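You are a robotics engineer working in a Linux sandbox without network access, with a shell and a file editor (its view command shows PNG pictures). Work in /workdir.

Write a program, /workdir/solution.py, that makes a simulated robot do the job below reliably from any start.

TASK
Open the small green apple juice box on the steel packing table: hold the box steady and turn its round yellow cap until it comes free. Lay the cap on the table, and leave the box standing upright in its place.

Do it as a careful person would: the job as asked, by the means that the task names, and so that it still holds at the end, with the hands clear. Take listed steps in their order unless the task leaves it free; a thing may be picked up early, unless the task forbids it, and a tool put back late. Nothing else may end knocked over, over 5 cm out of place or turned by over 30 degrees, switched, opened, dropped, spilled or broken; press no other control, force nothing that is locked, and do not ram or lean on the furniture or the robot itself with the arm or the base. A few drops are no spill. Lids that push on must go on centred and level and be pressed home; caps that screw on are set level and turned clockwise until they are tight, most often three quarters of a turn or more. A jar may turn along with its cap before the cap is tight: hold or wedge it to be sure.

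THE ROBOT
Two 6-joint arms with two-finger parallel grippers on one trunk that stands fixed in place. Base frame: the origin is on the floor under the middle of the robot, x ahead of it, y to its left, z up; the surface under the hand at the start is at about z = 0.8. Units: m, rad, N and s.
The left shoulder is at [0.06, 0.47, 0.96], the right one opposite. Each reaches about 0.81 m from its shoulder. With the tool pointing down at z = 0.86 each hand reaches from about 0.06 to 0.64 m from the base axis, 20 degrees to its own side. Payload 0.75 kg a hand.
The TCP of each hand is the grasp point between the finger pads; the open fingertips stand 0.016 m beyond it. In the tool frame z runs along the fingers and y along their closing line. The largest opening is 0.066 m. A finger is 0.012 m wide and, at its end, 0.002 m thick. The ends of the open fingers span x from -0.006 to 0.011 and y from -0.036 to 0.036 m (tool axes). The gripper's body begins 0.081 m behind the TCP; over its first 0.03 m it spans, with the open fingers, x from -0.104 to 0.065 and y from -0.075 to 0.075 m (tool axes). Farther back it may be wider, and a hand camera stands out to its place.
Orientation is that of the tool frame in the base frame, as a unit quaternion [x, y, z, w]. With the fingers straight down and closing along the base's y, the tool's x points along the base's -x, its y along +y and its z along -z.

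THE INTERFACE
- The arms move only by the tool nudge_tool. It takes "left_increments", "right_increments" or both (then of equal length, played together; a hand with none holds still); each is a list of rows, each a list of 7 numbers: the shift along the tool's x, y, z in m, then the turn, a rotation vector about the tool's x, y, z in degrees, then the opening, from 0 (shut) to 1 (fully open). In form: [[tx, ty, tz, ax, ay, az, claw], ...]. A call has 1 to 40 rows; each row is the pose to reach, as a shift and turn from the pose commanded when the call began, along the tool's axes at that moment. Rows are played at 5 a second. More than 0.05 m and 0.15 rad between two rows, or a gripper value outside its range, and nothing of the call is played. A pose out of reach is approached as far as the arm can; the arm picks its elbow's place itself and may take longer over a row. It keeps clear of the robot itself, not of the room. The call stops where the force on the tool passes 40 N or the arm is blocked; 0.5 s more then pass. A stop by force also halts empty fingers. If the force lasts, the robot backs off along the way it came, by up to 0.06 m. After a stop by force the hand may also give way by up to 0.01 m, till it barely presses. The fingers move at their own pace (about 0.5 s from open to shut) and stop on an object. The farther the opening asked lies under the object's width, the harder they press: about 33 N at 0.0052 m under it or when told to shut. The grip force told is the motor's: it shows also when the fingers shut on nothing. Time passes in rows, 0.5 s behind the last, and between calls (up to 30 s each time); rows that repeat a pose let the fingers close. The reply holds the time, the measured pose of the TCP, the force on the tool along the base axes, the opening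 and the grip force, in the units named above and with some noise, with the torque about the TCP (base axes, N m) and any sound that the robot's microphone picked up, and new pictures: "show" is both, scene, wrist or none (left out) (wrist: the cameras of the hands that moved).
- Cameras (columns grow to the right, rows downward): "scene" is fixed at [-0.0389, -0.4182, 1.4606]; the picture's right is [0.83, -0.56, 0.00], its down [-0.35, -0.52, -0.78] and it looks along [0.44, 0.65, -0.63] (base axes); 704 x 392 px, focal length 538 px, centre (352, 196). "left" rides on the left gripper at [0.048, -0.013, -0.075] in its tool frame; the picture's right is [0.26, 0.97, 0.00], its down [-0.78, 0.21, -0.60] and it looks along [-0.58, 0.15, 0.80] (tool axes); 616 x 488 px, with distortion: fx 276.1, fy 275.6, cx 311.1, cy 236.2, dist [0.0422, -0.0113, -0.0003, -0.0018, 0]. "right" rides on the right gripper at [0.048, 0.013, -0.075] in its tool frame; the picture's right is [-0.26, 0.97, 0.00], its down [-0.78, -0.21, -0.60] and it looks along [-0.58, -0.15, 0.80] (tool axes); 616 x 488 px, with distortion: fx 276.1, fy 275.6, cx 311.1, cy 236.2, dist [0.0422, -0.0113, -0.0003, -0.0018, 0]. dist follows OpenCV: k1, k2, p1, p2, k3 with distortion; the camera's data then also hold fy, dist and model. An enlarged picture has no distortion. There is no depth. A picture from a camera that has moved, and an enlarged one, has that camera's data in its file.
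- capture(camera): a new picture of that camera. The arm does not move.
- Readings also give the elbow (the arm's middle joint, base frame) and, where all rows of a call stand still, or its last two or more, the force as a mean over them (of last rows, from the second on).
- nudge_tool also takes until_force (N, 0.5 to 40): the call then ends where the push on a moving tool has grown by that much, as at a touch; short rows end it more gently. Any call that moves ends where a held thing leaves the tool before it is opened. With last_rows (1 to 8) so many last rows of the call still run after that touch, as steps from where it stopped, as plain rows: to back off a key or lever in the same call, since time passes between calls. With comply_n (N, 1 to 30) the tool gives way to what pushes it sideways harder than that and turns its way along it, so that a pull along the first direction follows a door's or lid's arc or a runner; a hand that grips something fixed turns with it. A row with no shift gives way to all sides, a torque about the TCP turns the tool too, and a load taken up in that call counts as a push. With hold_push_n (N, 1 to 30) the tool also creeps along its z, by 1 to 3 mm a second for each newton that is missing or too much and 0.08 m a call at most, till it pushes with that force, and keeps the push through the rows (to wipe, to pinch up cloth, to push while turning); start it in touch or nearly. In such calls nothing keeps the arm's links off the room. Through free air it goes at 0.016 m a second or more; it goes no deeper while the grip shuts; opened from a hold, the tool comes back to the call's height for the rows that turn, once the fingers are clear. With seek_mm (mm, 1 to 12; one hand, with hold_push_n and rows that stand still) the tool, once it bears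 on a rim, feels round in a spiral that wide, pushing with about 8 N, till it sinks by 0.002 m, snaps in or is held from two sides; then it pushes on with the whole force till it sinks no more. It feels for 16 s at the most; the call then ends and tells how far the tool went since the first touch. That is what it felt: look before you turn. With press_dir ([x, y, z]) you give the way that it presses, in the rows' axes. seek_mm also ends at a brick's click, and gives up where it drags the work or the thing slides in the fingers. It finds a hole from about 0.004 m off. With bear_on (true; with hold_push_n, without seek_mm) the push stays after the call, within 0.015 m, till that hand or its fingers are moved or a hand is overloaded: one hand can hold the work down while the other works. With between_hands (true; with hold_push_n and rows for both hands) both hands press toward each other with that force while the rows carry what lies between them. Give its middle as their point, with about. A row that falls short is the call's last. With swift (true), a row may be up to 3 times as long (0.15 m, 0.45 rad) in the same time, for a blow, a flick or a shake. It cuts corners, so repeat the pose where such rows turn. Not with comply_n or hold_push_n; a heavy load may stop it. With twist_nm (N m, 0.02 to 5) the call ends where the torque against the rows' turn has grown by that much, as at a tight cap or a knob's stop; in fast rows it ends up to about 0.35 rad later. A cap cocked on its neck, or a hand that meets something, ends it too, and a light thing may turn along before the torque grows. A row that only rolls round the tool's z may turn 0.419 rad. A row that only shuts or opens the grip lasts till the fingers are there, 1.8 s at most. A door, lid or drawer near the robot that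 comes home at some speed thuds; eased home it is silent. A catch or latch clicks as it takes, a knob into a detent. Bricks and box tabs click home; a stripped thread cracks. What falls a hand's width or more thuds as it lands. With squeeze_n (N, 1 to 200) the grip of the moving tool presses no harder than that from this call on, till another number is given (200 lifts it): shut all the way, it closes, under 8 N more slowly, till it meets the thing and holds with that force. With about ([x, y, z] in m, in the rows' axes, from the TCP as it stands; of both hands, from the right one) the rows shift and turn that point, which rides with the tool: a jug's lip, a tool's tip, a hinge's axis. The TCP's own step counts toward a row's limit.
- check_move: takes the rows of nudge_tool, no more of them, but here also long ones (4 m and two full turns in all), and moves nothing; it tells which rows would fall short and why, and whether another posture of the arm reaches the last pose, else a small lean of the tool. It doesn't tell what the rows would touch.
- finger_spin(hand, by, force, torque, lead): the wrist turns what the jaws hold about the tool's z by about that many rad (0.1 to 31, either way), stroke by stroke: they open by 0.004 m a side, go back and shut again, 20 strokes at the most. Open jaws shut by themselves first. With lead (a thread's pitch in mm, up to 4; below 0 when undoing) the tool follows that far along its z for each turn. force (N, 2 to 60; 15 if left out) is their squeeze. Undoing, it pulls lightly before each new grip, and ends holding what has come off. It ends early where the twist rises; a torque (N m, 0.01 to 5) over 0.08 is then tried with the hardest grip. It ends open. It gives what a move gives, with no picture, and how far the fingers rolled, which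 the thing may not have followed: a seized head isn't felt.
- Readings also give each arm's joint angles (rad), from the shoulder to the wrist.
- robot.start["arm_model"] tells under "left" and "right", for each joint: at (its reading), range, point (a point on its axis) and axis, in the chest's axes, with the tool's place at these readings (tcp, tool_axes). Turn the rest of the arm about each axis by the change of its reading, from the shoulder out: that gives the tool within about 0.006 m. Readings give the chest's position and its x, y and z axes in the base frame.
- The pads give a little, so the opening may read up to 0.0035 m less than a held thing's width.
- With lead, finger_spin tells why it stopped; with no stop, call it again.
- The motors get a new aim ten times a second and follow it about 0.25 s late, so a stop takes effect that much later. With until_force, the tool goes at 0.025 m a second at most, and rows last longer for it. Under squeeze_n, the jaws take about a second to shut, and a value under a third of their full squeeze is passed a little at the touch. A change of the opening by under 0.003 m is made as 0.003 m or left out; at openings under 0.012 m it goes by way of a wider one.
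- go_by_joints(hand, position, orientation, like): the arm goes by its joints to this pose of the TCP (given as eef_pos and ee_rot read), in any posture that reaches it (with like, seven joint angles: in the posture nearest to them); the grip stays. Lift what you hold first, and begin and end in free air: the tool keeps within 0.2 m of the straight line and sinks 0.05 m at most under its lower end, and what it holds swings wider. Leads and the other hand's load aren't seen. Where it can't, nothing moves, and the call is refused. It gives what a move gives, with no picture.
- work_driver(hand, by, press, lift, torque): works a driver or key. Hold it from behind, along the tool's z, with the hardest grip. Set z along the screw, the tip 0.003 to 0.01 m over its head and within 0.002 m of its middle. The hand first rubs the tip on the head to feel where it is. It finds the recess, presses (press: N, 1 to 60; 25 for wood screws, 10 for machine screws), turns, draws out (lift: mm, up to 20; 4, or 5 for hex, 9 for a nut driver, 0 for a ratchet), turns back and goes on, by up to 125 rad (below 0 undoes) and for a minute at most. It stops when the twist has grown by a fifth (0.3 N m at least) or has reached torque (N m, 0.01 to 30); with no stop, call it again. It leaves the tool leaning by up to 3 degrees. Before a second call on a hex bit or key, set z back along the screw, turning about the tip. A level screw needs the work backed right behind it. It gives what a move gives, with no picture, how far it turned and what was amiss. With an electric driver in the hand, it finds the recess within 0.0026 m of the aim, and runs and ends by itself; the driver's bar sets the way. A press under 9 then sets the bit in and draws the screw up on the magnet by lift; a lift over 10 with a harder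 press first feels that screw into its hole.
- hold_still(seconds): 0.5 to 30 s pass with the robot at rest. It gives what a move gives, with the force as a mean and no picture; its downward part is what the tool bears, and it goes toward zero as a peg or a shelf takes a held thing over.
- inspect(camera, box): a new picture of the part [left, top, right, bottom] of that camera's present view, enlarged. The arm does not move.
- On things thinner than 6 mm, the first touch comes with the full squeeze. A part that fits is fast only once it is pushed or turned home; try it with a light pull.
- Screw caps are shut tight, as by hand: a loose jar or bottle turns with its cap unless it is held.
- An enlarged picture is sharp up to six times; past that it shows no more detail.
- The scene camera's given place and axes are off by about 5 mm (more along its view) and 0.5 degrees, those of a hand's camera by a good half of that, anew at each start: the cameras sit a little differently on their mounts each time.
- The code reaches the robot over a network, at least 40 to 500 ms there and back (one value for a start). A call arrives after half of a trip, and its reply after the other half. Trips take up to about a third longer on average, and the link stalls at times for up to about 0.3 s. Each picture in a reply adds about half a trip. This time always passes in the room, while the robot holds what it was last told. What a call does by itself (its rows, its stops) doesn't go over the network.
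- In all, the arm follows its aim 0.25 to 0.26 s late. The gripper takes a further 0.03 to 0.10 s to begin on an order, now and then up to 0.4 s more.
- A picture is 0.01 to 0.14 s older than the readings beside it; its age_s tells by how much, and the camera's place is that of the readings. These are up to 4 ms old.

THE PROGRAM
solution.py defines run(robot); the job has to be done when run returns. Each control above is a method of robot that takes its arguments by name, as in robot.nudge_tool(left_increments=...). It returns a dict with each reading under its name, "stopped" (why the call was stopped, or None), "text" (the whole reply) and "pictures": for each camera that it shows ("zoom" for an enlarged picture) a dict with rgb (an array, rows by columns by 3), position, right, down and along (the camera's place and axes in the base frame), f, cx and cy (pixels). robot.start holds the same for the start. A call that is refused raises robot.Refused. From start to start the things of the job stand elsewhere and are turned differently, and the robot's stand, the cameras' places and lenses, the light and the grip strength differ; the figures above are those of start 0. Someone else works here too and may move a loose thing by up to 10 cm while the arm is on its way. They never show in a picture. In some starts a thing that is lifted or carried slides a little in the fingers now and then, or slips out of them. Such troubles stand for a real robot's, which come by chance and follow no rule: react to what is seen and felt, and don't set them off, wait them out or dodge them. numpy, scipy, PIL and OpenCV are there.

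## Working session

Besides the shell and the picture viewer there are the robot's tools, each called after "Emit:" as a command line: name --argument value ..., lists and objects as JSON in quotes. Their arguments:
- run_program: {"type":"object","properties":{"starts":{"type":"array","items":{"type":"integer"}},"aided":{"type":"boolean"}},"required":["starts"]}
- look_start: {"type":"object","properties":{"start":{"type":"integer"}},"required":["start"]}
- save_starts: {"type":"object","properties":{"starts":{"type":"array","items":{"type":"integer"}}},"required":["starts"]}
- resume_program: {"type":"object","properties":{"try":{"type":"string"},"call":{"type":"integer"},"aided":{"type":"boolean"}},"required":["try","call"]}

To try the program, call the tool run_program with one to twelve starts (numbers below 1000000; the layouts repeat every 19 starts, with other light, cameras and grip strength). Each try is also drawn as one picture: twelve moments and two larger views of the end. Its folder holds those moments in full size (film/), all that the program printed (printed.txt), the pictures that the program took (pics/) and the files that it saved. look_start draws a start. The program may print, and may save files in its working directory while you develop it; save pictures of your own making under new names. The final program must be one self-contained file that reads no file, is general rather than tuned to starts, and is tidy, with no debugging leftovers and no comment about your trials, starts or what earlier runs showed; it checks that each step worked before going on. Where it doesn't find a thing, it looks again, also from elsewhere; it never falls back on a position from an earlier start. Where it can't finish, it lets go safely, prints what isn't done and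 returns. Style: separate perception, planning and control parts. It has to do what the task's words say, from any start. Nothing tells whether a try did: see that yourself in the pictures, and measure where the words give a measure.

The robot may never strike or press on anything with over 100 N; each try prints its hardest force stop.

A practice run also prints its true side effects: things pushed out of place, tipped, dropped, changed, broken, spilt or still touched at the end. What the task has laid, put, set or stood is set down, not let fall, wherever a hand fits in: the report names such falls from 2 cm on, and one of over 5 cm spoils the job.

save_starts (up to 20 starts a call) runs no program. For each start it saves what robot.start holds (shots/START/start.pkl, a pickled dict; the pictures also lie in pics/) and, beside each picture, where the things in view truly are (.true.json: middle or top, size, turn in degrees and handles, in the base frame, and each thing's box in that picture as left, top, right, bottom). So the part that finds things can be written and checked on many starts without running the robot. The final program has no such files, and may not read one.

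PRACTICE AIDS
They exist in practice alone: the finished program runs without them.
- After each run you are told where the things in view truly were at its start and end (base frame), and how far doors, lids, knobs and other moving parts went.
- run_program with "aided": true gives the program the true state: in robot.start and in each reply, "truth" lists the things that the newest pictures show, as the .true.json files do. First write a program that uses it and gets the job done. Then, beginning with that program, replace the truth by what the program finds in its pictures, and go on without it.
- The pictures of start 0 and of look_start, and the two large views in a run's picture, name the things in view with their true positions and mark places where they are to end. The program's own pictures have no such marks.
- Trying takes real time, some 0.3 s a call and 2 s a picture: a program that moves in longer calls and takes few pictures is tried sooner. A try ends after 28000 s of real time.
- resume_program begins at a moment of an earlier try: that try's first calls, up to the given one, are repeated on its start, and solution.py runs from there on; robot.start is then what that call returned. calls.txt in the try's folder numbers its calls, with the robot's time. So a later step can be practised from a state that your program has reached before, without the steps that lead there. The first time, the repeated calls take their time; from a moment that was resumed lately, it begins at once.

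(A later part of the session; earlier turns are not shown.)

```bash
cd /workdir; cat dev/c_eyes.py dev/d_plan.py
```

```text
class Eyes:
    """Takes pictures and finds things in them. A hand's camera gives places as that hand reads them."""

    ON_TABLE = np.array([1, 1, 1e-4, 1e-3, 1e-3, 1])
    NEAR_TABLE = np.array([1, 1, 0.01, 0.03, 0.03, 1])

    def __init__(self, robot, arms):
        self.robot, self.arms = robot, arms
        self.mounts = {}
        for side, arm in arms.items():
            camera = Camera.of(robot.start["pictures"][side])
            self.mounts[side], _ = mount_error(replace(camera, pose=arm.pose.sees(camera.pose)), arm.width)
            print("mount", side, self.mounts[side] * 1e3, _)  # DBG

    def _camera(self, name, picture):
        camera = Camera.of(picture)
        if name == "scene":
            return camera
        tool, width = self.arms[name].pose, self.arms[name].width
        fingers = tuple(tool.at(solid) for solid in finger_solids(width))
        return replace(camera, pose=camera.pose.shifted(tool.axes @ self.mounts[name]), blockers=fingers)

    def view(self, name):
        return self._camera(name, self.robot.capture(camera=name)["pictures"][name])

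    def close_view(self, name, view, point, radius):
        """An enlarged picture round a point, or the plain view where that would gain nothing."""
        middle = view.project(point)
        half = radius * view.focal[0] / max(view.pose.local(point)[2], 1e-3)
        low, high = np.maximum(middle - half, 0), np.minimum(middle + half, view.size)
        if np.min(high - low) < 12 or half > view.size[1] / 2:
            return view
        reply = self.robot.inspect(camera=name, box=[int(edge) for edge in (*low, *high)])
        return self._camera(name, reply["pictures"]["zoom"])

    def _fit_anew(self, camera, model, place, spread):
        box = upright(place, 0.0)
        for margin in (0.6, 0.25):
            guesses = [upright(box.position, yaw) for yaw in np.radians(np.arange(0, 180, 15))]
            guess = best_placement(camera, model, guesses, margin)
            middle = camera.at_height(camera.project(guess.at(BOX_MIDDLE)), TABLE_Z + BOX_MIDDLE[2])
            box = guess if middle is None else Pose(middle - BOX_MIDDLE, guess.axes)
        return fit_box(camera, model, box, box, spread)

    def search(self, name, model=CAPPED_BOX):
        """Look for the box anywhere in a camera's view."""
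        view = self.view(name)
        spread = self.ON_TABLE if name == "scene" else self.NEAR_TABLE
        found = [self._fit_anew(view, model, place, spread) for place in box_candidates(view)]
        best = max(found, key=lambda sighting: sighting.match, default=None)
        if best is not None and name == "scene":
            close = self.close_view(name, view, best.pose.at(BOX_MIDDLE), 0.11)
            best = self._fit_anew(close, model, best.pose.position, spread)
        if best is not None: report("search " + name, best, model)  # DBG
        return best.pose if best is not None and best.good else None

    def track(self, name, expected, slack, model=CAPPED_BOX):
        """Look for the box within slack of where it is expected."""
        view = self.view(name)
        ray = unit(expected.at(BOX_MIDDLE) - view.pose.position)
        guesses = [expected.shifted(depth * slack * ray) for depth in (0, -0.5, 0.5, -1, 1)]
        guess = best_placement(view, model, guesses, 0.2 + slack / 0.07)
        sighting = fit_box(view, model, guess, expected, np.r_[[slack] * 3, 0.03, 0.03, 0.015])
        report("track " + name, sighting, model, expected)  # DBG
        return sighting if sighting.good else None

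    def study_top(self, name, expected, model, hidden=()):
        """Fit the box's top precisely, in an enlarged picture from above."""
        view = self.close_view(name, self.view(name), expected.at(BOX_HEIGHT * UP), 0.055)
        view = replace(view, blockers=(*view.blockers, *hidden))
        guess = best_placement(view, model, [expected], 0.4)
        sighting = fit_box(view, model, guess, expected, np.array([0.02, 0.02, 0.02, 0.04, 0.04, 0.2]))
        report("top " + name, sighting, model, expected)  # DBG
        return sighting if sighting.good else None

    def find_cap(self, name, near, box):
        """The loose cap's place, at the height of the place near which it is sought, or None."""
        view = self.view(name)
        hull = box.at(np.vstack([rectangle(*BOX_HALF + 0.006, z) for z in (0, BOX_HEIGHT)]))
        places = loose_caps(view, near[2], [hull])
        snap("cap " + name, view.rgb); print("caps", name, np.array(places) * 1e3, "near", near * 1e3)  # DBG
        return min(places, key=lambda place: np.linalg.norm(place - near), default=None)
# ----------------------------------------------------------------------------------------------
# Planning
# ----------------------------------------------------------------------------------------------

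HOLD_HEIGHT = 0.070
HOLD_SHORT = 0.005
HOLD_TILT = np.radians(6)
LOOK_BACK = 0.15

CAP_IN_HAND = np.array([0.001, 0.0, FINGERTIP + 0.003])
STROKE = np.radians(120)
LIFT_PER_STROKE = 0.0013
THREAD_LIFT = 0.003
HELD_CAP_HULL = np.vstack([ring(CAP_RADIUS + 0.003, z) for z in (0.004, 0.024)])

HAND_SPHERES = np.array(
    [
        [0.003, 0.02, -0.01, 0.02],
        [0.003, -0.02, -0.01, 0.02],
        [0.003, 0.03, -0.055, 0.03],
        [0.003, -0.03, -0.055, 0.03],
        [0.0, 0.05, -0.1, 0.028],
        [0.0, -0.05, -0.1, 0.028],
        [0.048, 0.0, -0.08, 0.025],
        [-0.08, 0.0, -0.115, 0.04],
        [0.0, 0.0, -0.14, 0.05],
        [0.0, 0.0, -0.21, 0.05],
    ]
)
BOX_SPHERES = np.array([[0.0, 0.0, z, 0.03] for z in (0.02, 0.05, 0.08, 0.095)])


class Kinematics:
    """One arm's chain of joints."""

    def __init__(self, start, side):
        model = start["arm_model"][side]
        chest = Pose(np.array(start["chest position"]), np.array(start["chest axes"]).T)
        self.angles, self.limits = np.array(model["at"]), np.array(model["range"])
        self.points, self.axes = chest.at(model["point"]), np.array(model["axis"]) @ chest.axes.T
        self.tool = chest.carries(Pose(np.array(model["tcp"]), turn(turn_of(np.array(model["tool_axes"]).T))))
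        self.shoulder = self.points[1]

    def forward(self, angles):
        """The tool's pose, and its twist for a turn of each joint."""
        link, points, axes = Pose(np.zeros(3), np.eye(3)), [], []
        for point, axis, angle in zip(self.points, self.axes, angles - self.angles):
            points.append(link.at(point))
            axes.append(link.axes @ axis)
            swing = cv2.Rodrigues(axis * angle)[0]
            link = link.carries(Pose(point - swing @ point, swing))
        tool = link.carries(self.tool)
        return tool, np.vstack([np.cross(axes, tool.position - points).T, np.transpose(axes)])

    def inverse(self, pose, seed):
        """The joint angles near the seed that reach a pose, or None."""
        angles, weights = np.array(seed, float), np.array([1, 1, 1, 0.2, 0.2, 0.2])
        for _ in range(60):
            tool, jacobian = self.forward(angles)
            error, jacobian = tool.twist_to(pose) * weights, jacobian * weights[:, None]
            if np.linalg.norm(error) < 2e-4:
                return angles
            change = jacobian.T @ np.linalg.solve(jacobian @ jacobian.T + 1e-4 * np.eye(6), error)
            angles = np.clip(angles + change / max(1.0, np.abs(change).max() / 0.4), *self.limits.T)
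        return None

    def from_the_side(self, pose):
        return self.inverse(pose, [self.angles[0], 0.5, 0, 2, 0, -0.7, 0])

    def from_above(self, pose):
        return self.inverse(pose, np.r_[self.angles[:6], 0.0])

    def outward(self, point):
        return bearing(point - self.shoulder)

    def distance(self, point):
        return np.hypot(*(point - self.shoulder)[:2])


def pointing(heading, tilt):
    """Tool axes with the fingers along a bearing, tilted down, and closing level."""
    along = np.cos(tilt) * level(heading) - np.sin(tilt) * UP
    under = -np.sin(tilt) * level(heading) - np.cos(tilt) * UP
    return np.column_stack([under, np.cross(along, under), along])


def square_to(box, heading):
    """The heading nearest to the given one that is square to a face, in the box's axes."""
    return np.round((heading - bearing(box.axes[:, 0])) / (np.pi / 2)) * np.pi / 2


def hold_pose(box, heading, back=0.0):
    """The holding hand on the box, or drawn back from there: higher, and tilted to keep the box in view."""
    square = square_to(box, heading)
    position = (HOLD_HEIGHT + 0.05 * back + 2.5 * back**2) * UP - (HOLD_SHORT + back) * level(square)
    return box.carries(Pose(position, pointing(square, HOLD_TILT + 1.5 * back)))


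def cap_pose(ground, heading, height):
    """The turning hand over a pose's origin, placed for a cap whose lower rim is at this height."""
    axes = pointing(heading - bearing(ground.axes[:, 0]), np.pi / 2)
    return ground.carries(Pose(height * UP - axes @ CAP_IN_HAND, axes))


def clearance(pose, spheres, other_pose, other_spheres):
    gaps = np.linalg.norm(pose.at(spheres[:, :3])[:, None] - other_pose.at(other_spheres[:, :3]), axis=2)
    return (gaps - spheres[:, 3:] - other_spheres[:, 3]).min()


@dataclass(frozen=True)
class Plan:
    """Who holds and who turns, and the heading along which the holder comes in."""

    holder: str
    turner: str
    heading: float


def hold_plans(box, kinematics):
    """Feasible plans, the best first: the nearer arm turns, the other holds with a wrist that is nearly straight."""
    ranked = []
    for holder, turner in (SIDES, SIDES[::-1]):
        outward, reach = kinematics[turner].outward(box.position), kinematics[turner].distance(box.position)
        if kinematics[turner].from_above(cap_pose(box, outward, CAP_BOTTOM + 0.025)) is None:
            continue
        for heading in wrapped(bearing(box.axes[:, 0]) + np.arange(4) * np.pi / 2):
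            aside = abs(wrapped(heading - 0.9 * kinematics[holder].outward(box.position)))
            poses = (hold_pose(box, heading, back) for back in (0.0, LOOK_BACK))
            if aside < 1.3 and all(kinematics[holder].from_the_side(pose) is not None for pose in poses):
                ranked.append((aside + 8 * reach, Plan(holder, turner, heading)))
    return [plan for _, plan in sorted(ranked, key=lambda item: item[0])]


def stroke_start(box, plan, kinematics):
    """The turning hand's heading as a stroke begins; half way through, its camera faces the holder."""
    outward = kinematics.outward(box.position)
    room = kinematics.limits[6, 1] - 0.25 - STROKE / 2
    return outward + np.clip(wrapped(plan.heading + np.pi - outward), -room, room) - STROKE / 2


def cap_places(box, holding, kinematics):
    """Places on the turning arm's side of the box at which it can lay the cap, each with a cost."""
    side, places = np.sign(kinematics.shoulder[1]), []
    for x in (0.31, 0.35, 0.39):
        for aside in (0.14, 0.17, 0.21, 0.25):
            place = np.array([x, box.position[1] + side * aside, TABLE_Z])
            hand = cap_pose(upright(place, 0.0), 0.0, 0.0)
            if clearance(hand, HAND_SPHERES, holding, HAND_SPHERES) > 0.03 and kinematics.from_above(hand) is not None:
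                places.append((4 * aside + 4 * abs(x - 0.35), place))
    return places


def pick_heading(place, box, kinematics):
    """The heading at which a hand over a cap on the table keeps clear of the box, or None."""
    outward = kinematics.outward(place)
    for heading in outward + np.radians([0, 30, -30, 60, -60, 90, -90, 120, -120, 150, -150]):
        hand = cap_pose(upright(place, 0.0), heading, 0.0)
        if clearance(hand, HAND_SPHERES, box, BOX_SPHERES) > 0.008 and kinematics.from_above(hand) is not None:
            return heading
    return None
```

```bash
cd /workdir; cat dev/e_arm.py dev/f_job.py
```

```text
# ----------------------------------------------------------------------------------------------
# Control
# ----------------------------------------------------------------------------------------------


class Link:
    """Sends orders to the robot and keeps its latest readings."""

    def __init__(self, robot):
        self.robot, self.readings = robot, robot.start

    def order(self, control, **arguments):
        self.readings = getattr(self.robot, control)(**arguments)
        return self.readings


class Arm:
    """One arm. Its joints stick short of their aim, so the commanded pose is kept apart from the read one."""

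    SHOULDER = 1
    FRICTION_LAG = np.array([0.0035, 0.017, 0.0, 0.007, 0.005, 0.006, 0.004])
    USUAL_SAG = np.array([0.0, -0.015, 0.0, -0.003, 0.0, 0.0, 0.0])

    def __init__(self, link, side):
        self.link, self.side = link, side
        self.kinematics = Kinematics(link.readings, side)
        self.rest = self.aim = self.pose
        self.opening = 1.0
        self.sag = self.USUAL_SAG

    def _reading(self, name):
        return np.array(self.link.readings[f"{self.side}_{name}"])

    @property
    def pose(self):
        return Pose(self._reading("eef_pos"), Rotation.from_quat(self._reading("ee_rot")).as_matrix())

    @property
    def angles(self):
        return self._reading("joint angles")

    @property
    def width(self):
        return float(self._reading("gripper_width"))

    @property
    def height(self):
        return self.pose.position[2]

    @property
    def upward_force(self):
        return self._reading("wrist_force")[2]

    def _play(self, path, **options):
        """Play poses as rows; False if the call was stopped or fell short."""
        local = [self.aim.sees(pose) for pose in path]
        rows = [np.r_[pose.position, np.degrees(turn_of(pose.axes)), self.opening].tolist() for pose in local]
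        reply = self.link.order("nudge_tool", **{f"{self.side}_increments": rows}, **options)
        done = not reply["stopped"] and "out of reach" not in reply["text"]
        self.aim = path[-1] if done else self.pose
        return done

    def command(self, aim, step=0.025):
        """Move the commanded pose along a straight line; False if that ended early."""
        first, twist = self.aim, self.aim.twist_to(aim)
        count = int(max(np.linalg.norm(twist[:3]) / step, np.linalg.norm(twist[3:]) / 0.13)) + 1
        path = [first.moved(twist * k / count) for k in range(1, count + 1)]
        return all(self._play(path[k : k + 40]) for k in range(0, count, 40))

    def _joint_change(self, pose):
        """How far each joint has to turn from the read pose to another one, or None."""
        now, then = (self.kinematics.inverse(end, self.angles) for end in (self.pose, pose))
        return None if now is None or then is None else then - now

    def _aim_for(self, target):
        """The command that should bring the read pose to the target, given the friction in each joint."""
        wanted, lag = self._joint_change(target), self._joint_change(self.aim)
        if wanted is None or lag is None:
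            return target
        jacobian = self.kinematics.forward(self.angles + wanted)[1]
        stand_in = self._sparing_shoulder(jacobian, wanted[self.SHOULDER])
        way = np.sign(wanted + stand_in)
        lead = self.sag + way * np.clip(way * (lag - self.sag), self.FRICTION_LAG, 1.3 * self.FRICTION_LAG)
        return target.moved(jacobian @ (stand_in + np.where(np.abs(wanted + stand_in) > 0.0015, lead, lag)))

    def _sparing_shoulder(self, jacobian, wanted):
        """The shoulder sticks most, so for a small turn the other joints stand in and the tool leans a little."""
        others = jacobian * np.array([1, 1, 1, 0.02, 0.02, 0.02])[:, None]
        missing = others[:, self.SHOULDER] * wanted
        others[:, self.SHOULDER] = 0
        change = np.linalg.pinv(others, rcond=1e-3) @ missing
        change[self.SHOULDER] = -wanted
        return change if np.linalg.norm(jacobian[3:] @ change) < 0.022 else np.zeros(7)

    def _learn_sag(self, before):
        """A joint that has just moved lags by its friction; what lag remains is its sag under the arm's weight."""
        moved, lag = self.angles - before, self._joint_change(self.aim)
        if lag is not None:
            sag = np.clip(lag - np.sign(moved) * self.FRICTION_LAG, self.USUAL_SAG - 0.015, self.USUAL_SAG + 0.015)
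            self.sag = self.sag + np.where(np.abs(moved) > 0.008, 0.7, 0.0) * (sag - self.sag)

    def reach(self, target, tolerance=0.025, step=0.025):
        """Go to a pose, correcting until the read position is within the tolerance; False if it isn't."""
        for _ in range(5):
            before = self.angles
            if self.command(self._aim_for(target), step):
                self._learn_sag(before)
            if self.is_at(target, tolerance):
                return True
        return self.is_at(target, 2.5 * tolerance)

    def is_at(self, target, tolerance):
        error = self.pose.twist_to(target)
        return np.linalg.norm(error[:3]) < tolerance and np.linalg.norm(error[3:]) < 0.025 + 8 * tolerance

    def relax(self, shift=(0.0, 0.0, 0.0)):
        """Just carry the arm's weight where it is; a shift makes it press that way."""
        jacobian = self.kinematics.forward(self.angles)[1]
        return self.command(self.pose.moved(jacobian @ self.sag).shifted(shift))

    def roll(self, angle, rise):
        """Turn the wrist anticlockwise as seen from behind the hand, and tell how far it went."""
        first = self.angles[6]
        for _ in range(4):
            left = angle - (first - self.angles[6])
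            if self.command(self.aim.moved(np.r_[rise * left / angle * UP, -left * self.aim.axes[:, 2]])):
                break
            self.relax()
        return first - self.angles[6]

    def swing_to(self, target, angles):
        """Go by the joints, which may change the arm's posture; False if the robot refuses."""
        try:
            reply = self.link.order(
                "go_by_joints",
                hand=self.side,
                position=target.position.tolist(),
                orientation=Rotation.from_matrix(target.axes).as_quat().tolist(),
                like=angles.tolist(),
            )
        except self.link.robot.Refused as refusal:
            print("refused", refusal)  # DBG
            return False
        self.aim = self.pose if reply["stopped"] else target
        return not reply["stopped"]

    def open(self, width=FULL_OPENING):
        self.opening = width / FULL_OPENING
        self._play([self.aim] * 2)

    def grip(self, force):
        """Shut the fingers with a limited force and tell the width they hold."""
        self.opening = 0.0
        self._play([self.aim] * 3, squeeze_n=force)
        return self.width
class Job:
    """The steps of the job, each checked before the next."""

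    BOX_SQUEEZE, TURN_SQUEEZE, CARRY_SQUEEZE = 16, 35, 25
    ROUND_CAP = 0.046
    FIRST_PULL_AT_STROKE, MOST_STROKES = 3, 12

    def __init__(self, robot):
        self.link = Link(robot)
        self.arms = {side: Arm(self.link, side) for side in SIDES}
        self.eyes = Eyes(robot, self.arms)
        self.plan = self.holder = self.turner = None
        self.box = self.box_from_side = self.box_from_above = None

    def do(self):
        self.take_hold()
        place = self.choose_place()
        self.unscrew()
        self.lay_cap(place)
        self.let_go_of_box()
        self.check_box()

    def find_box(self):
        for name in ("scene", *SIDES):
            box = self.eyes.search(name)
            if box is not None:
                return upright(np.r_[box.at(BOX_MIDDLE)[:2], TABLE_Z], bearing(box.axes[:, 0]))
        raise Unfinished("the box was not found")

    def take_hold(self):
        for _ in range(4):
            self.box = self.find_box()
            self._swing_in()
            if self._close_in():
                return
            self.let_go_of_box()
            self.holder.swing_to(self.holder.rest, self.holder.kinematics.angles)
        raise Unfinished("the box could not be gripped")

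    def _swing_in(self):
        for plan in hold_plans(self.box, {side: arm.kinematics for side, arm in self.arms.items()}):
            holder, look = self.arms[plan.holder], hold_pose(self.box, plan.heading, LOOK_BACK)
            print(plan)  # DBG
            if holder.swing_to(look, holder.kinematics.from_the_side(look)):
                self.plan, self.holder, self.turner = plan, holder, self.arms[plan.turner]
                return
        raise Unfinished("the hands cannot get at the box")

    def _close_in(self):
        holder, heading, box = self.holder, self.plan.heading, self.box
        self.box_from_side = None
        holder.reach(hold_pose(box, heading, LOOK_BACK), 0.008)
        again = self.eyes.search("scene")
        if again is not None and np.linalg.norm(again.position - box.position) > 0.03:
            return False
        for back, slack in ((LOOK_BACK, 0.05), (0.09, 0.015), (0.05, 0.008)):
            if back < LOOK_BACK and not holder.reach(hold_pose(box, heading, back), 0.006):
                return False
            seen = self.eyes.track(holder.side, box, slack)
            if seen is None or np.linalg.norm(seen.pose.at(BOX_MIDDLE) - box.at(BOX_MIDDLE)) > 0.01 + slack:
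                return False
            box = seen.pose
        self.box_from_side = box
        if not holder.reach(hold_pose(box, heading), 0.0025, step=0.015):
            return False
        holder.relax()
        print("box in hand", holder.pose.local(box.at(HOLD_HEIGHT * UP)) * 1e3)  # DBG
        across = abs(box.axes.T @ holder.pose.axes[:, 1])[:2] @ (2 * BOX_HALF)
        if abs(holder.grip(self.BOX_SQUEEZE) - across) > 0.008:
            return False
        return holder.relax(-0.015 * UP)

    def choose_place(self):
        view = self.eyes.view(self.turner.side)
        places = cap_places(self.box, hold_pose(self.box, self.plan.heading), self.turner.kinematics)
        snap("place", view.rgb); print("places", [(p[:2].round(2).tolist(), round(float(clutter(view, p)), 2)) for c, p in places])  # DBG
        if not places:
            raise Unfinished("there is no place for the cap")
        return min(places, key=lambda item: item[0] + clutter(view, item[1]))[1]

    def holds_cap(self):
        return abs(self.turner.width - 2 * CAP_RADIUS + 0.001) < 0.0035

    def unscrew(self):
        turner = self.turner
        heading = stroke_start(self.box, self.plan, turner.kinematics)
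        self._hover(heading)
        strokes = 0
        for _ in range(self.MOST_STROKES):
            if self._grip_cap(heading, min(strokes * LIFT_PER_STROKE, THREAD_LIFT)) and self._stroke():
                strokes += 1
                if strokes >= self.FIRST_PULL_AT_STROKE and self._pull_cap():
                    return
            turner.relax()
            turner.open(self.ROUND_CAP)
        raise Unfinished("the cap did not come free")

    def _hover(self, heading):
        turner = self.turner
        inward = -level(turner.kinematics.outward(self.box.position))
        turner.opening = self.ROUND_CAP / FULL_OPENING
        turner.reach(cap_pose(self.box, heading, CAP_BOTTOM + 0.095).shifted(0.08 * inward))
        seen = self.eyes.track(turner.side, self.box, 0.04)
        box = seen.pose if seen else self.eyes.search(turner.side)
        if box is None:
            raise Unfinished("the cap was not seen from above")
        turner.reach(cap_pose(box, heading, CAP_BOTTOM + 0.04), 0.008)
        seen = self.eyes.study_top(turner.side, box, CAPPED_BOX)
        if seen is None:
            raise Unfinished("the cap was not seen from above")
        self.box_from_above = seen.pose

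    def _grip_cap(self, heading, lift):
        turner, box = self.turner, self.box_from_above
        turner.reach(cap_pose(box, heading, CAP_BOTTOM + lift + 0.004), 0.006)
        seen = self.eyes.study_top(turner.side, box, BoxModel(cap_lift=lift))
        if seen is None:
            raise Unfinished("the cap is no longer seen on the box")
        self.box_from_above = box = box.shifted(seen.pose.at(CAP_BOTTOM * UP) - box.at(CAP_BOTTOM * UP))
        if not turner.reach(cap_pose(box, heading, CAP_BOTTOM + lift), 0.0015):
            return False
        turner.grip(self.TURN_SQUEEZE)
        print("cap in hand", turner.pose.local(box.at((CAP_BOTTOM + lift) * UP)) * 1e3)  # DBG
        return self.holds_cap()

    def _stroke(self):
        self.turner.relax()
        return self.turner.roll(STROKE, LIFT_PER_STROKE) > 0.8 * STROKE and self.holds_cap()

    def _pull_cap(self):
        """Lift the cap gently; if the box tries to come along, put it down again."""
        turner, holder, box = self.turner, self.holder, self.box_from_above
        before, held_at = turner.pose, holder.height
        turner.reach(before.shifted(0.016 * UP), step=0.006)
        print("pull", (turner.height - before.position[2]) * 1e3, (holder.height - held_at) * 1e3)  # DBG
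        if turner.height - before.position[2] > 0.008 + holder.height - held_at and self.holds_cap():
            turner.reach(before.shifted(0.032 * UP))
            seen = self.eyes.study_top(turner.side, box, OPEN_BOX, [turner.pose.at(HELD_CAP_HULL)])
            if seen is not None and seen.pose.position[2] < box.position[2] + 0.012:
                return True
        turner.reach(before, 0.002, step=0.006)
        return False

    def lay_cap(self, place):
        turner, box = self.turner, self.box_from_above
        ground = Pose(box.position + place - self.box.position, box.axes)
        ground = Pose(np.r_[ground.position[:2], box.position[2]], box.axes)
        turner.reach(cap_pose(ground, 0.0, CAP_BOTTOM + 0.03))
        turner.reach(cap_pose(ground, 0.0, 0.02), 0.008)
        if not self.holds_cap():
            raise Unfinished("the cap was lost")
        self._touch_down()
        turner.relax()
        place = turner.pose.at(CAP_IN_HAND)
        print("table at", place * 1e3, "expected", ground.position * 1e3)  # DBG
        turner.open(self.ROUND_CAP)
        turner.reach(turner.pose.shifted(0.07 * UP))
        turner.open()
        found = self.eyes.find_cap(turner.side, place, box)
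        if found is None:
            raise Unfinished("the cap is not seen on the table")

    def _touch_down(self):
        turner = self.turner
        free, stalled = turner.upward_force, 0
        for _ in range(16):
            height = turner.height
            turner.command(turner.aim.shifted(-0.004 * UP))
            stalled = stalled + 1 if height - turner.height < 0.0015 else 0
            if stalled and turner.upward_force > max(free, 6) + 6 or stalled > 3:
                return
        raise Unfinished("the table was not felt")

    def let_go_of_box(self):
        holder = self.holder
        if self.box_from_side is not None:
            holder.relax()
            holder.open()
            for back in (0.05, 0.12):
                holder.reach(hold_pose(self.box_from_side, self.plan.heading, back), step=0.015)

    def check_box(self):
        seen = self.eyes.track(self.holder.side, self.box_from_side, 0.015, OPEN_BOX)
        if seen is None:
            raise Unfinished("the box is not seen standing in its place")
        print("yellow", seen.window.yellow_share(seen.pose.at(CAP_SOLID)))  # DBG


def run(robot):
    job = Job(robot)
    try:
        job.do()
        print("Done: the box stands open in its place and its cap lies on the table.")
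    except Unfinished as reason:
        print(f"Not done: {reason}.")
```

```bash
cd /workdir; cat dev/dbg.py dev/build.py
```

```text
import pickle, time as _time
np.set_printoptions(precision=1, suppress=True, linewidth=220)
LOG = []
import builtins
_out = open('debug.txt', 'w')
def print(*a, **k):
    builtins.print(*a, file=_out, flush=True)
    if a and isinstance(a[0], str) and a[0].startswith(('Done', 'Not done', 'Note')): builtins.print(*a)
SHOTS = []
class Spy:
    def __init__(s, robot):
        s.r = robot; s.start = robot.start; s.Refused = robot.Refused; LOG.append(('start', {}, robot.start)); s.show_truth(robot.start)
    def show_truth(s, rep):
        t = [x for x in rep.get('truth', []) if x['name'] in ('juice box', 'lid') and x['centre'][0] < 0.8]
        line = ' '.join('%s %s yaw %s tilt %s' % (x['name'], x['centre'], x.get('yaw'), x.get('tilt')) for x in t)
        if t and line != getattr(s, 'line', None): print('      TRUTH', line); s.line = line
    def __getattr__(s, name):
        def call(**kw):
            rep = getattr(s.r, name)(**kw); LOG.append((name, kw, rep))
            if 'left_eef_pos' in rep:
                h = kw.get('hand') or ('left' if 'left_increments' in kw else 'right')
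                opts = {k: v for k, v in kw.items() if not k.endswith('increments') and k not in ('hand', 'position', 'orientation', 'like')}
                rows = kw.get(h + '_increments', [])
                extra = [l for l in rep['text'].split('\n') if 'joints allow' not in l and not l.startswith(('stops so far', 'time', 'left_', 'right_', 'chest', 'truth'))]
                print('   #%d t%.1f %s %s n%d %s p%s F%s M%s w%.1f g%.0f q6 %.2f %s' % (len(LOG) - 1, rep['time'], name[:5], h[0], len(rows), opts or '', np.array(rep[h + '_eef_pos']) * 1e3, np.array(rep[h + '_wrist_force']), rep[h + '_moment'], rep[h + '_gripper_width'] * 1e3, rep[h + '_grip_force'], rep[h + '_joint angles'][6], ' | '.join(extra)[:400]))
            s.show_truth(rep)
            return rep
        return call
def snap(tag, im):
    im = cv2.resize(im, None, fx=260 / im.shape[0], fy=260 / im.shape[0], interpolation=cv2.INTER_AREA)[:, :400].copy()
    cv2.putText(im, '%d %s' % (len(LOG) - 1, tag), (2, 12), cv2.FONT_HERSHEY_SIMPLEX, 0.42, (255, 0, 255), 1); SHOTS.append(im)
def report(tag, s, model, expected=None):
    d = '' if expected is None else 'moved %s deg %s' % ((s.pose.at(BOX_MIDDLE) - expected.at(BOX_MIDDLE)) * 1e3, np.degrees(expected.twist_to(s.pose)[3:]))
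    print('%s #%d: mid %s yaw %.1f lean %s match %.2f %s' % (tag, len(LOG) - 1, s.pose.at(BOX_MIDDLE) * 1e3, np.degrees(bearing(s.pose.axes[:, 0])), np.degrees(s.pose.axes[:2, 2]), s.match, d))
    w = s.window; im = w.rgb.copy(); r = w.drawn(model, s.pose, 2)
    im[w.visible < .5] //= 2
    im[cv2.morphologyEx(r, cv2.MORPH_GRADIENT, np.ones((2, 2))).max(2) > 0.4] = (255, 0, 255)
    snap('%s %.2f' % (tag, s.match), im)
def finish():
    pickle.dump(LOG, open('log.pkl', 'wb'))
    rows = [[]]
    for im in SHOTS:
        if sum(i.shape[1] for i in rows[-1]) + im.shape[1] > 1500: rows.append([])
        rows[-1].append(im[:260])
    if SHOTS:
        m = np.zeros((260 * len(rows), 1500, 3), np.uint8)
        for k, r in enumerate(rows):
            x = np.hstack(r); m[260 * k:260 * k + x.shape[0], :x.shape[1]] = x
        cv2.imwrite('sheet.png', m[..., ::-1])
_run = run
def run(robot):
    try: _run(Spy(robot))
    finally: finish()
import sys,re
job=sys.argv[1] if len(sys.argv)>1 else 'f_job'
final=len(sys.argv)>2
parts=[open(f'/workdir/dev/{p}.py').read().strip('\n') for p in('a_head','b_see','c_eyes','d_plan','e_arm',job)]
text='\n\n\n'.join(parts)+'\n'
if final: text=''.join(l for l in text.splitlines(True) if '# DBG' not in l)
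else: text+='\n\n'+open('/workdir/dev/dbg.py').read()
compile(text,'solution.py','exec')
open('/workdir/solution.py','w').write(text)
print(len(text.splitlines()),'lines')
```

```bash
cd /workdir; for s in 4 5 8; do echo ==== $s; grep -E "^(top|pull|cap in|box in|Not|Done|Plan|search|track)" runs/009_start$s/debug.txt | cut -c1-190 | head -40; done
```

```text
==== 4
search scene #2: mid [344.  120.6 880. ] yaw 12.8 lean [-0.1  0.1] match 0.95 
Plan(holder='right', turner='left', heading=np.float64(1.7942441943248362))
search scene #6: mid [344.1 120.7 880. ] yaw 12.8 lean [-0.1  0.1] match 0.95 
track right #7: mid [328.5 122.9 879.6] yaw 11.5 lean [3.  4.1] match 0.92 moved [-15.6   2.4  -0.4] deg [-4.1  2.9 -1.1]
track right #9: mid [332.6 124.5 881.8] yaw 10.7 lean [3.5 2.7] match 0.93 moved [4.1 1.5 2.2] deg [ 1.3  0.5 -0.9]
track right #11: mid [334.5 123.5 883.5] yaw 9.0 lean [3.6 2.9] match 0.92 moved [ 1.8 -1.   1.7] deg [-0.3  0.1 -1.7]
box in hand [-1.1 -0.1  3.8]
track left #18: mid [353.1 111.6 885.3] yaw 11.4 lean [-2.4  1.1] match 0.95 moved [ 9.1 -9.   5.3] deg [-1.1 -2.4 -1.5]
top left #21: mid [350.  109.7 880.3] yaw 9.0 lean [-0.5  3. ] match 1.00 moved [-3.1 -1.8 -5. ] deg [-1.8  1.8 -2.4]
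top left #24: mid [349.4 110.5 880.3] yaw 9.1 lean [-1.4  2.8] match 1.00 moved [-0.5  0.8 -0. ] deg [ 0.2 -0.9  0.1]
cap in hand [ 1.4 -1.5 19.4]
top left #35: mid [349.2 113.6 881.9] yaw 9.8 lean [-2.6  1. ] match 1.00 moved [0.2 3.1 1.6] deg [ 1.9 -2.1  0.8]
cap in hand [ 0.8  1.5 20. ]
top left #45: mid [349.1 115.  883.1] yaw 10.9 lean [-4.1  0.9] match 1.00 moved [1.  2.4 1.2] deg [ 2.  -3.5  2. ]
cap in hand [ 1.4 -0.8 17.8]
top left #54: mid [349.  115.9 883.4] yaw 11.4 lean [-4.7  0.5] match 0.99 moved [1.8 2.  0.4] deg [ 2.4 -4.1  2.5]
cap in hand [ 2.2 -1.  18.1]
top left #63: mid [348.6 115.8 883.5] yaw 10.6 lean [-4.6  1.1] match 0.99 moved [1.8 1.2 0.1] deg [ 1.8 -4.   1.7]
cap in hand [ 1.   1.5 18.7]
top left #76: mid [347.8 117.3 884.1] yaw 10.2 lean [-5.5  1.4] match 1.00 moved [1.3 2.4 0.6] deg [ 1.5 -5.   1.3]
cap in hand [ 1.3  2.1 18.4]
top left #86: mid [346.5 119.2 884. ] yaw 9.7 lean [-5.8  3.6] match 1.00 moved [1.3 2.7 0.1] deg [-0.7 -5.3  0.6]
cap in hand [ 1.1 -1.1 18.6]
top left #95: mid [346.6 118.7 884.2] yaw 9.1 lean [-5.2  3.2] match 1.00 moved [ 2.9 -0.7  0.3] deg [-0.3 -4.7  0.1]
cap in hand [ 2.  -0.6 21.7]
top left #106: mid [346.9 119.  884.5] yaw 9.2 lean [-5.9  3.1] match 1.00 moved [2.7 0.2 0.4] deg [-0.1 -5.4  0.2]
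cap in hand [ 2.7 -1.5 20. ]
top left #118: mid [347.  118.8 884.6] yaw 9.4 lean [-6.   4.1] match 1.00 moved [ 2.9 -0.4  0.3] deg [-1.1 -5.5  0.3]
cap in hand [ 0.9 -1.5 18. ]
top left #127: mid [347.3 118.5 884.4] yaw 9.1 lean [-5.3  4.1] match 1.00 moved [ 3.2 -0.8  0. ] deg [-1.2 -4.8  0. ]
cap in hand [ 1.  -0.6 17.4]
top left #136: mid [347.7 119.3 884.6] yaw 8.8 lean [-5.8  4.4] match 1.00 moved [2.9 0.2 0.3] deg [-1.4 -5.3 -0.3]
cap in hand [ 0.5  0.5 17.8]
Not done: the cap did not come free.
==== 5
search scene #2: mid [409.9  93.2 880. ] yaw 83.1 lean [-0. -0.] match 0.95 
Plan(holder='right', turner='left', heading=np.float64(1.4502768918224413))
search scene #6: mid [409.9  93.2 880. ] yaw 82.9 lean [-0. -0.] match 0.95 
track right #7: mid [396.1  93.2 880.2] yaw 82.9 lean [-3.4  1. ] match 0.96 moved [-13.8   0.    0.2] deg [-1.  -3.5 -0.2]
track right #9: mid [395.4  97.2 880.8] yaw 83.5 lean [-3.   2.5] match 0.91 moved [-0.6  4.   0.6] deg [-1.6  0.5  0.7]
track right #11: mid [395.1  96.3 880.6] yaw 84.5 lean [-3.1  2.5] match 0.87 moved [-0.4 -0.9 -0.2] deg [ 0.  -0.   0.9]
box in hand [-1.7 -1.   3.8]
track left #18: mid [407.5 105.1 874.6] yaw 82.5 lean [-1.6 -2.2] match 0.99 moved [-2.4 11.9 -5.4] deg [ 2.2 -1.6 -0.6]
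top left #21: mid [403.7 100.9 879.2] yaw 82.7 lean [ 0.1 -2.7] match 1.00 moved [-3.8 -4.2  4.6] deg [0.5 1.7 0.3]
top left #24: mid [403.4  99.8 879.3] yaw 83.0 lean [-0.1 -4. ] match 0.99 moved [-0.3 -1.1  0.1] deg [ 1.3 -0.2  0.3]
cap in hand [ 0.7 -1.2 18.5]
top left #35: mid [404.2 100.5 881. ] yaw 84.5 lean [-1.  -4.4] match 0.99 moved [0.9 1.4 1.7] deg [ 1.6 -1.2  1.7]
cap in hand [ 0.8  0.7 18.3]
top left #45: mid [404.1 102.  882. ] yaw 84.5 lean [-2.1 -5.9] match 0.99 moved [0.5 2.4 1. ] deg [ 3.2 -2.3  1.6]
cap in hand [ 2.1  0.9 17.7]
top left #58: mid [403.7 102.3 882.4] yaw 83.9 lean [-2.1 -6.5] match 0.99 moved [0.7 2.  0.6] deg [ 3.7 -2.3  1.1]
cap in hand [ 0.4  0.1 17.9]
top left #67: mid [404.3 101.7 882.5] yaw 82.6 lean [-2.5 -5.9] match 0.99 moved [1.8 1.3 0.3] deg [ 3.2 -2.6 -0.2]
cap in hand [ 0.2 -0.4 19.1]
top left #76: mid [404.6 101.4 882.2] yaw 83.1 lean [-2.2 -5.9] match 0.99 moved [ 1.6  1.3 -0.2] deg [ 3.2 -2.3  0.3]
cap in hand [ 1.7 -0.3 18.6]
top left #86: mid [404.5 100.9 882.3] yaw 83.8 lean [-2.1 -6. ] match 0.99 moved [1.1 1.2 0.3] deg [ 3.3 -2.3  1. ]
cap in hand [ 1.2  0.9 18.2]
top left #96: mid [404.3 101.  882.1] yaw 84.4 lean [-2.1 -5.1] match 0.99 moved [ 1.   1.8 -0.1] deg [ 2.4 -2.3  1.5]
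cap in hand [ 0.9  0.6 20.4]
top left #106: mid [404.  101.1 882.2] yaw 85.2 lean [-1.7 -6.1] match 0.99 moved [0.8 1.4 0.2] deg [ 3.3 -2.   2.4]
cap in hand [ 1.5  1.1 20.4]
top left #118: mid [404.2 101.  882. ] yaw 84.4 lean [-2.2 -5.4] match 0.99 moved [ 1.1  1.7 -0.1] deg [ 2.7 -2.4  1.5]
cap in hand [-1.  -1.  21.2]
top left #131: mid [405.6 100.3 882.5] yaw 82.6 lean [-2.4 -6.2] match 0.99 moved [2.6 0.7 0.6] deg [ 3.5 -2.5 -0.3]
cap in hand [ 1.4  0.8 20.3]
top left #141: mid [405.1 100.5 882.1] yaw 84.5 lean [-2.7 -6. ] match 0.99 moved [ 0.9  2.1 -0.2] deg [ 3.2 -2.9  1.6]
cap in hand [ 0.3 -0.5 19.7]
Not done: the cap did not come free.
==== 8
search scene #2: mid [228.6  70.9 880. ] yaw 74.8 lean [-0.  0.] match 0.94 
Plan(holder='right', turner='left', heading=np.float64(1.3062068719058253))
search scene #6: mid [228.6  70.9 880. ] yaw 74.8 lean [-0.  0.] match 0.94 
track right #7: mid [235.1  54.  891. ] yaw 73.5 lean [ 2.5 -0.7] match 0.96 moved [  6.4 -17.   11. ] deg [ 0.7  2.5 -1.4]
track right #9: mid [238.4  60.9 890.3] yaw 75.4 lean [ 3.3 -0.6] match 0.89 moved [ 3.3  6.9 -0.7] deg [-0.   0.8  2. ]
track right #11: mid [238.9  62.5 890.6] yaw 75.2 lean [ 3.7 -1.8] match 0.87 moved [0.5 1.6 0.3] deg [ 1.2  0.5 -0.2]
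box in hand [-0.6 -1.   4.1]
track left #18: mid [240.1  56.1 884.9] yaw 71.2 lean [-2.1  1.4] match 0.99 moved [ 11.5 -14.8   4.9] deg [-1.4 -2.1 -3.6]
top left #21: mid [245.5  58.1 879.9] yaw 70.1 lean [-1.4  2.9] match 1.00 moved [ 5.4  2.  -5.1] deg [-1.5  0.6 -1.1]
top left #24: mid [243.2  59.1 879. ] yaw 69.8 lean [-1.4  3.1] match 1.00 moved [-2.3  1.  -0.9] deg [-0.1  0.  -0.3]
cap in hand [ 1.8 -0.3 17. ]
top left #33: mid [244.4  59.9 880.8] yaw 70.4 lean [-2.7  1.9] match 1.00 moved [1.2 0.7 1.8] deg [ 1.  -1.3  0.4]
cap in hand [ 0.3 -0.3 17.7]
top left #42: mid [246.2  61.2 882.4] yaw 69.7 lean [-4.   0.5] match 1.00 moved [2.5 1.8 1.7] deg [ 2.5 -2.6 -0.4]
cap in hand [ 0.8  0.1 18.7]
top left #54: mid [246.4  61.7 882.8] yaw 70.1 lean [-3.7 -0.7] match 1.00 moved [1.6 1.8 0.3] deg [ 3.7 -2.4 -0. ]
cap in hand [ 2.3  0.7 20.1]
top left #65: mid [245.8  62.1 882.2] yaw 70.7 lean [-3.4  0.1] match 1.00 moved [ 0.7  2.3 -0.5] deg [ 2.8 -2.   0.6]
cap in hand [ 0.8  0.1 17.9]
top left #74: mid [246.3  61.7 882.5] yaw 69.9 lean [-3.8  0.1] match 1.00 moved [1.5 1.1 0.3] deg [ 2.8 -2.4 -0.2]
cap in hand [ 0.1 -0.1 17.7]
top left #83: mid [246.6  62.1 883. ] yaw 69.3 lean [-4.3 -0.8] match 0.99 moved [1.6 1.9 0.5] deg [ 3.8 -3.  -0.8]
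cap in hand [ 1.1 -1.3 18.8]
top left #95: mid [246.1  61.6 883. ] yaw 68.3 lean [-3.9 -1.5] match 0.99 moved [1.  1.4 0. ] deg [ 4.5 -2.6 -1.8]
cap in hand [ 0.4 -0.9 19.2]
top left #105: mid [246.8  61.3 882.7] yaw 70.0 lean [-4.6 -2.2] match 0.99 moved [ 2.   1.9 -0.3] deg [ 5.2 -3.2 -0.1]
cap in hand [ 0.7  0.5 19.6]
top left #116: mid [246.4  61.5 882.8] yaw 69.5 lean [-4.6 -1.7] match 0.99 moved [1.3 2.9 0.2] deg [ 4.7 -3.2 -0.6]
cap in hand [ 1.3 -1.4 19.8]
top left #129: mid [246.9  61.3 882.3] yaw 69.6 lean [-4.7 -2.7] match 0.99 moved [ 2.2  2.3 -0.4] deg [ 5.7 -3.3 -0.5]
cap in hand [ 2.2 -0.9 17.9]
top left #138: mid [246.5  60.7 882.4] yaw 69.1 lean [-4.8 -2. ] match 0.99 moved [1.3 2.3 0.2] deg [ 5.  -3.4 -1.1]
cap in hand [ 0.4  0.7 20.2]
Not done: the cap did not come free.
```

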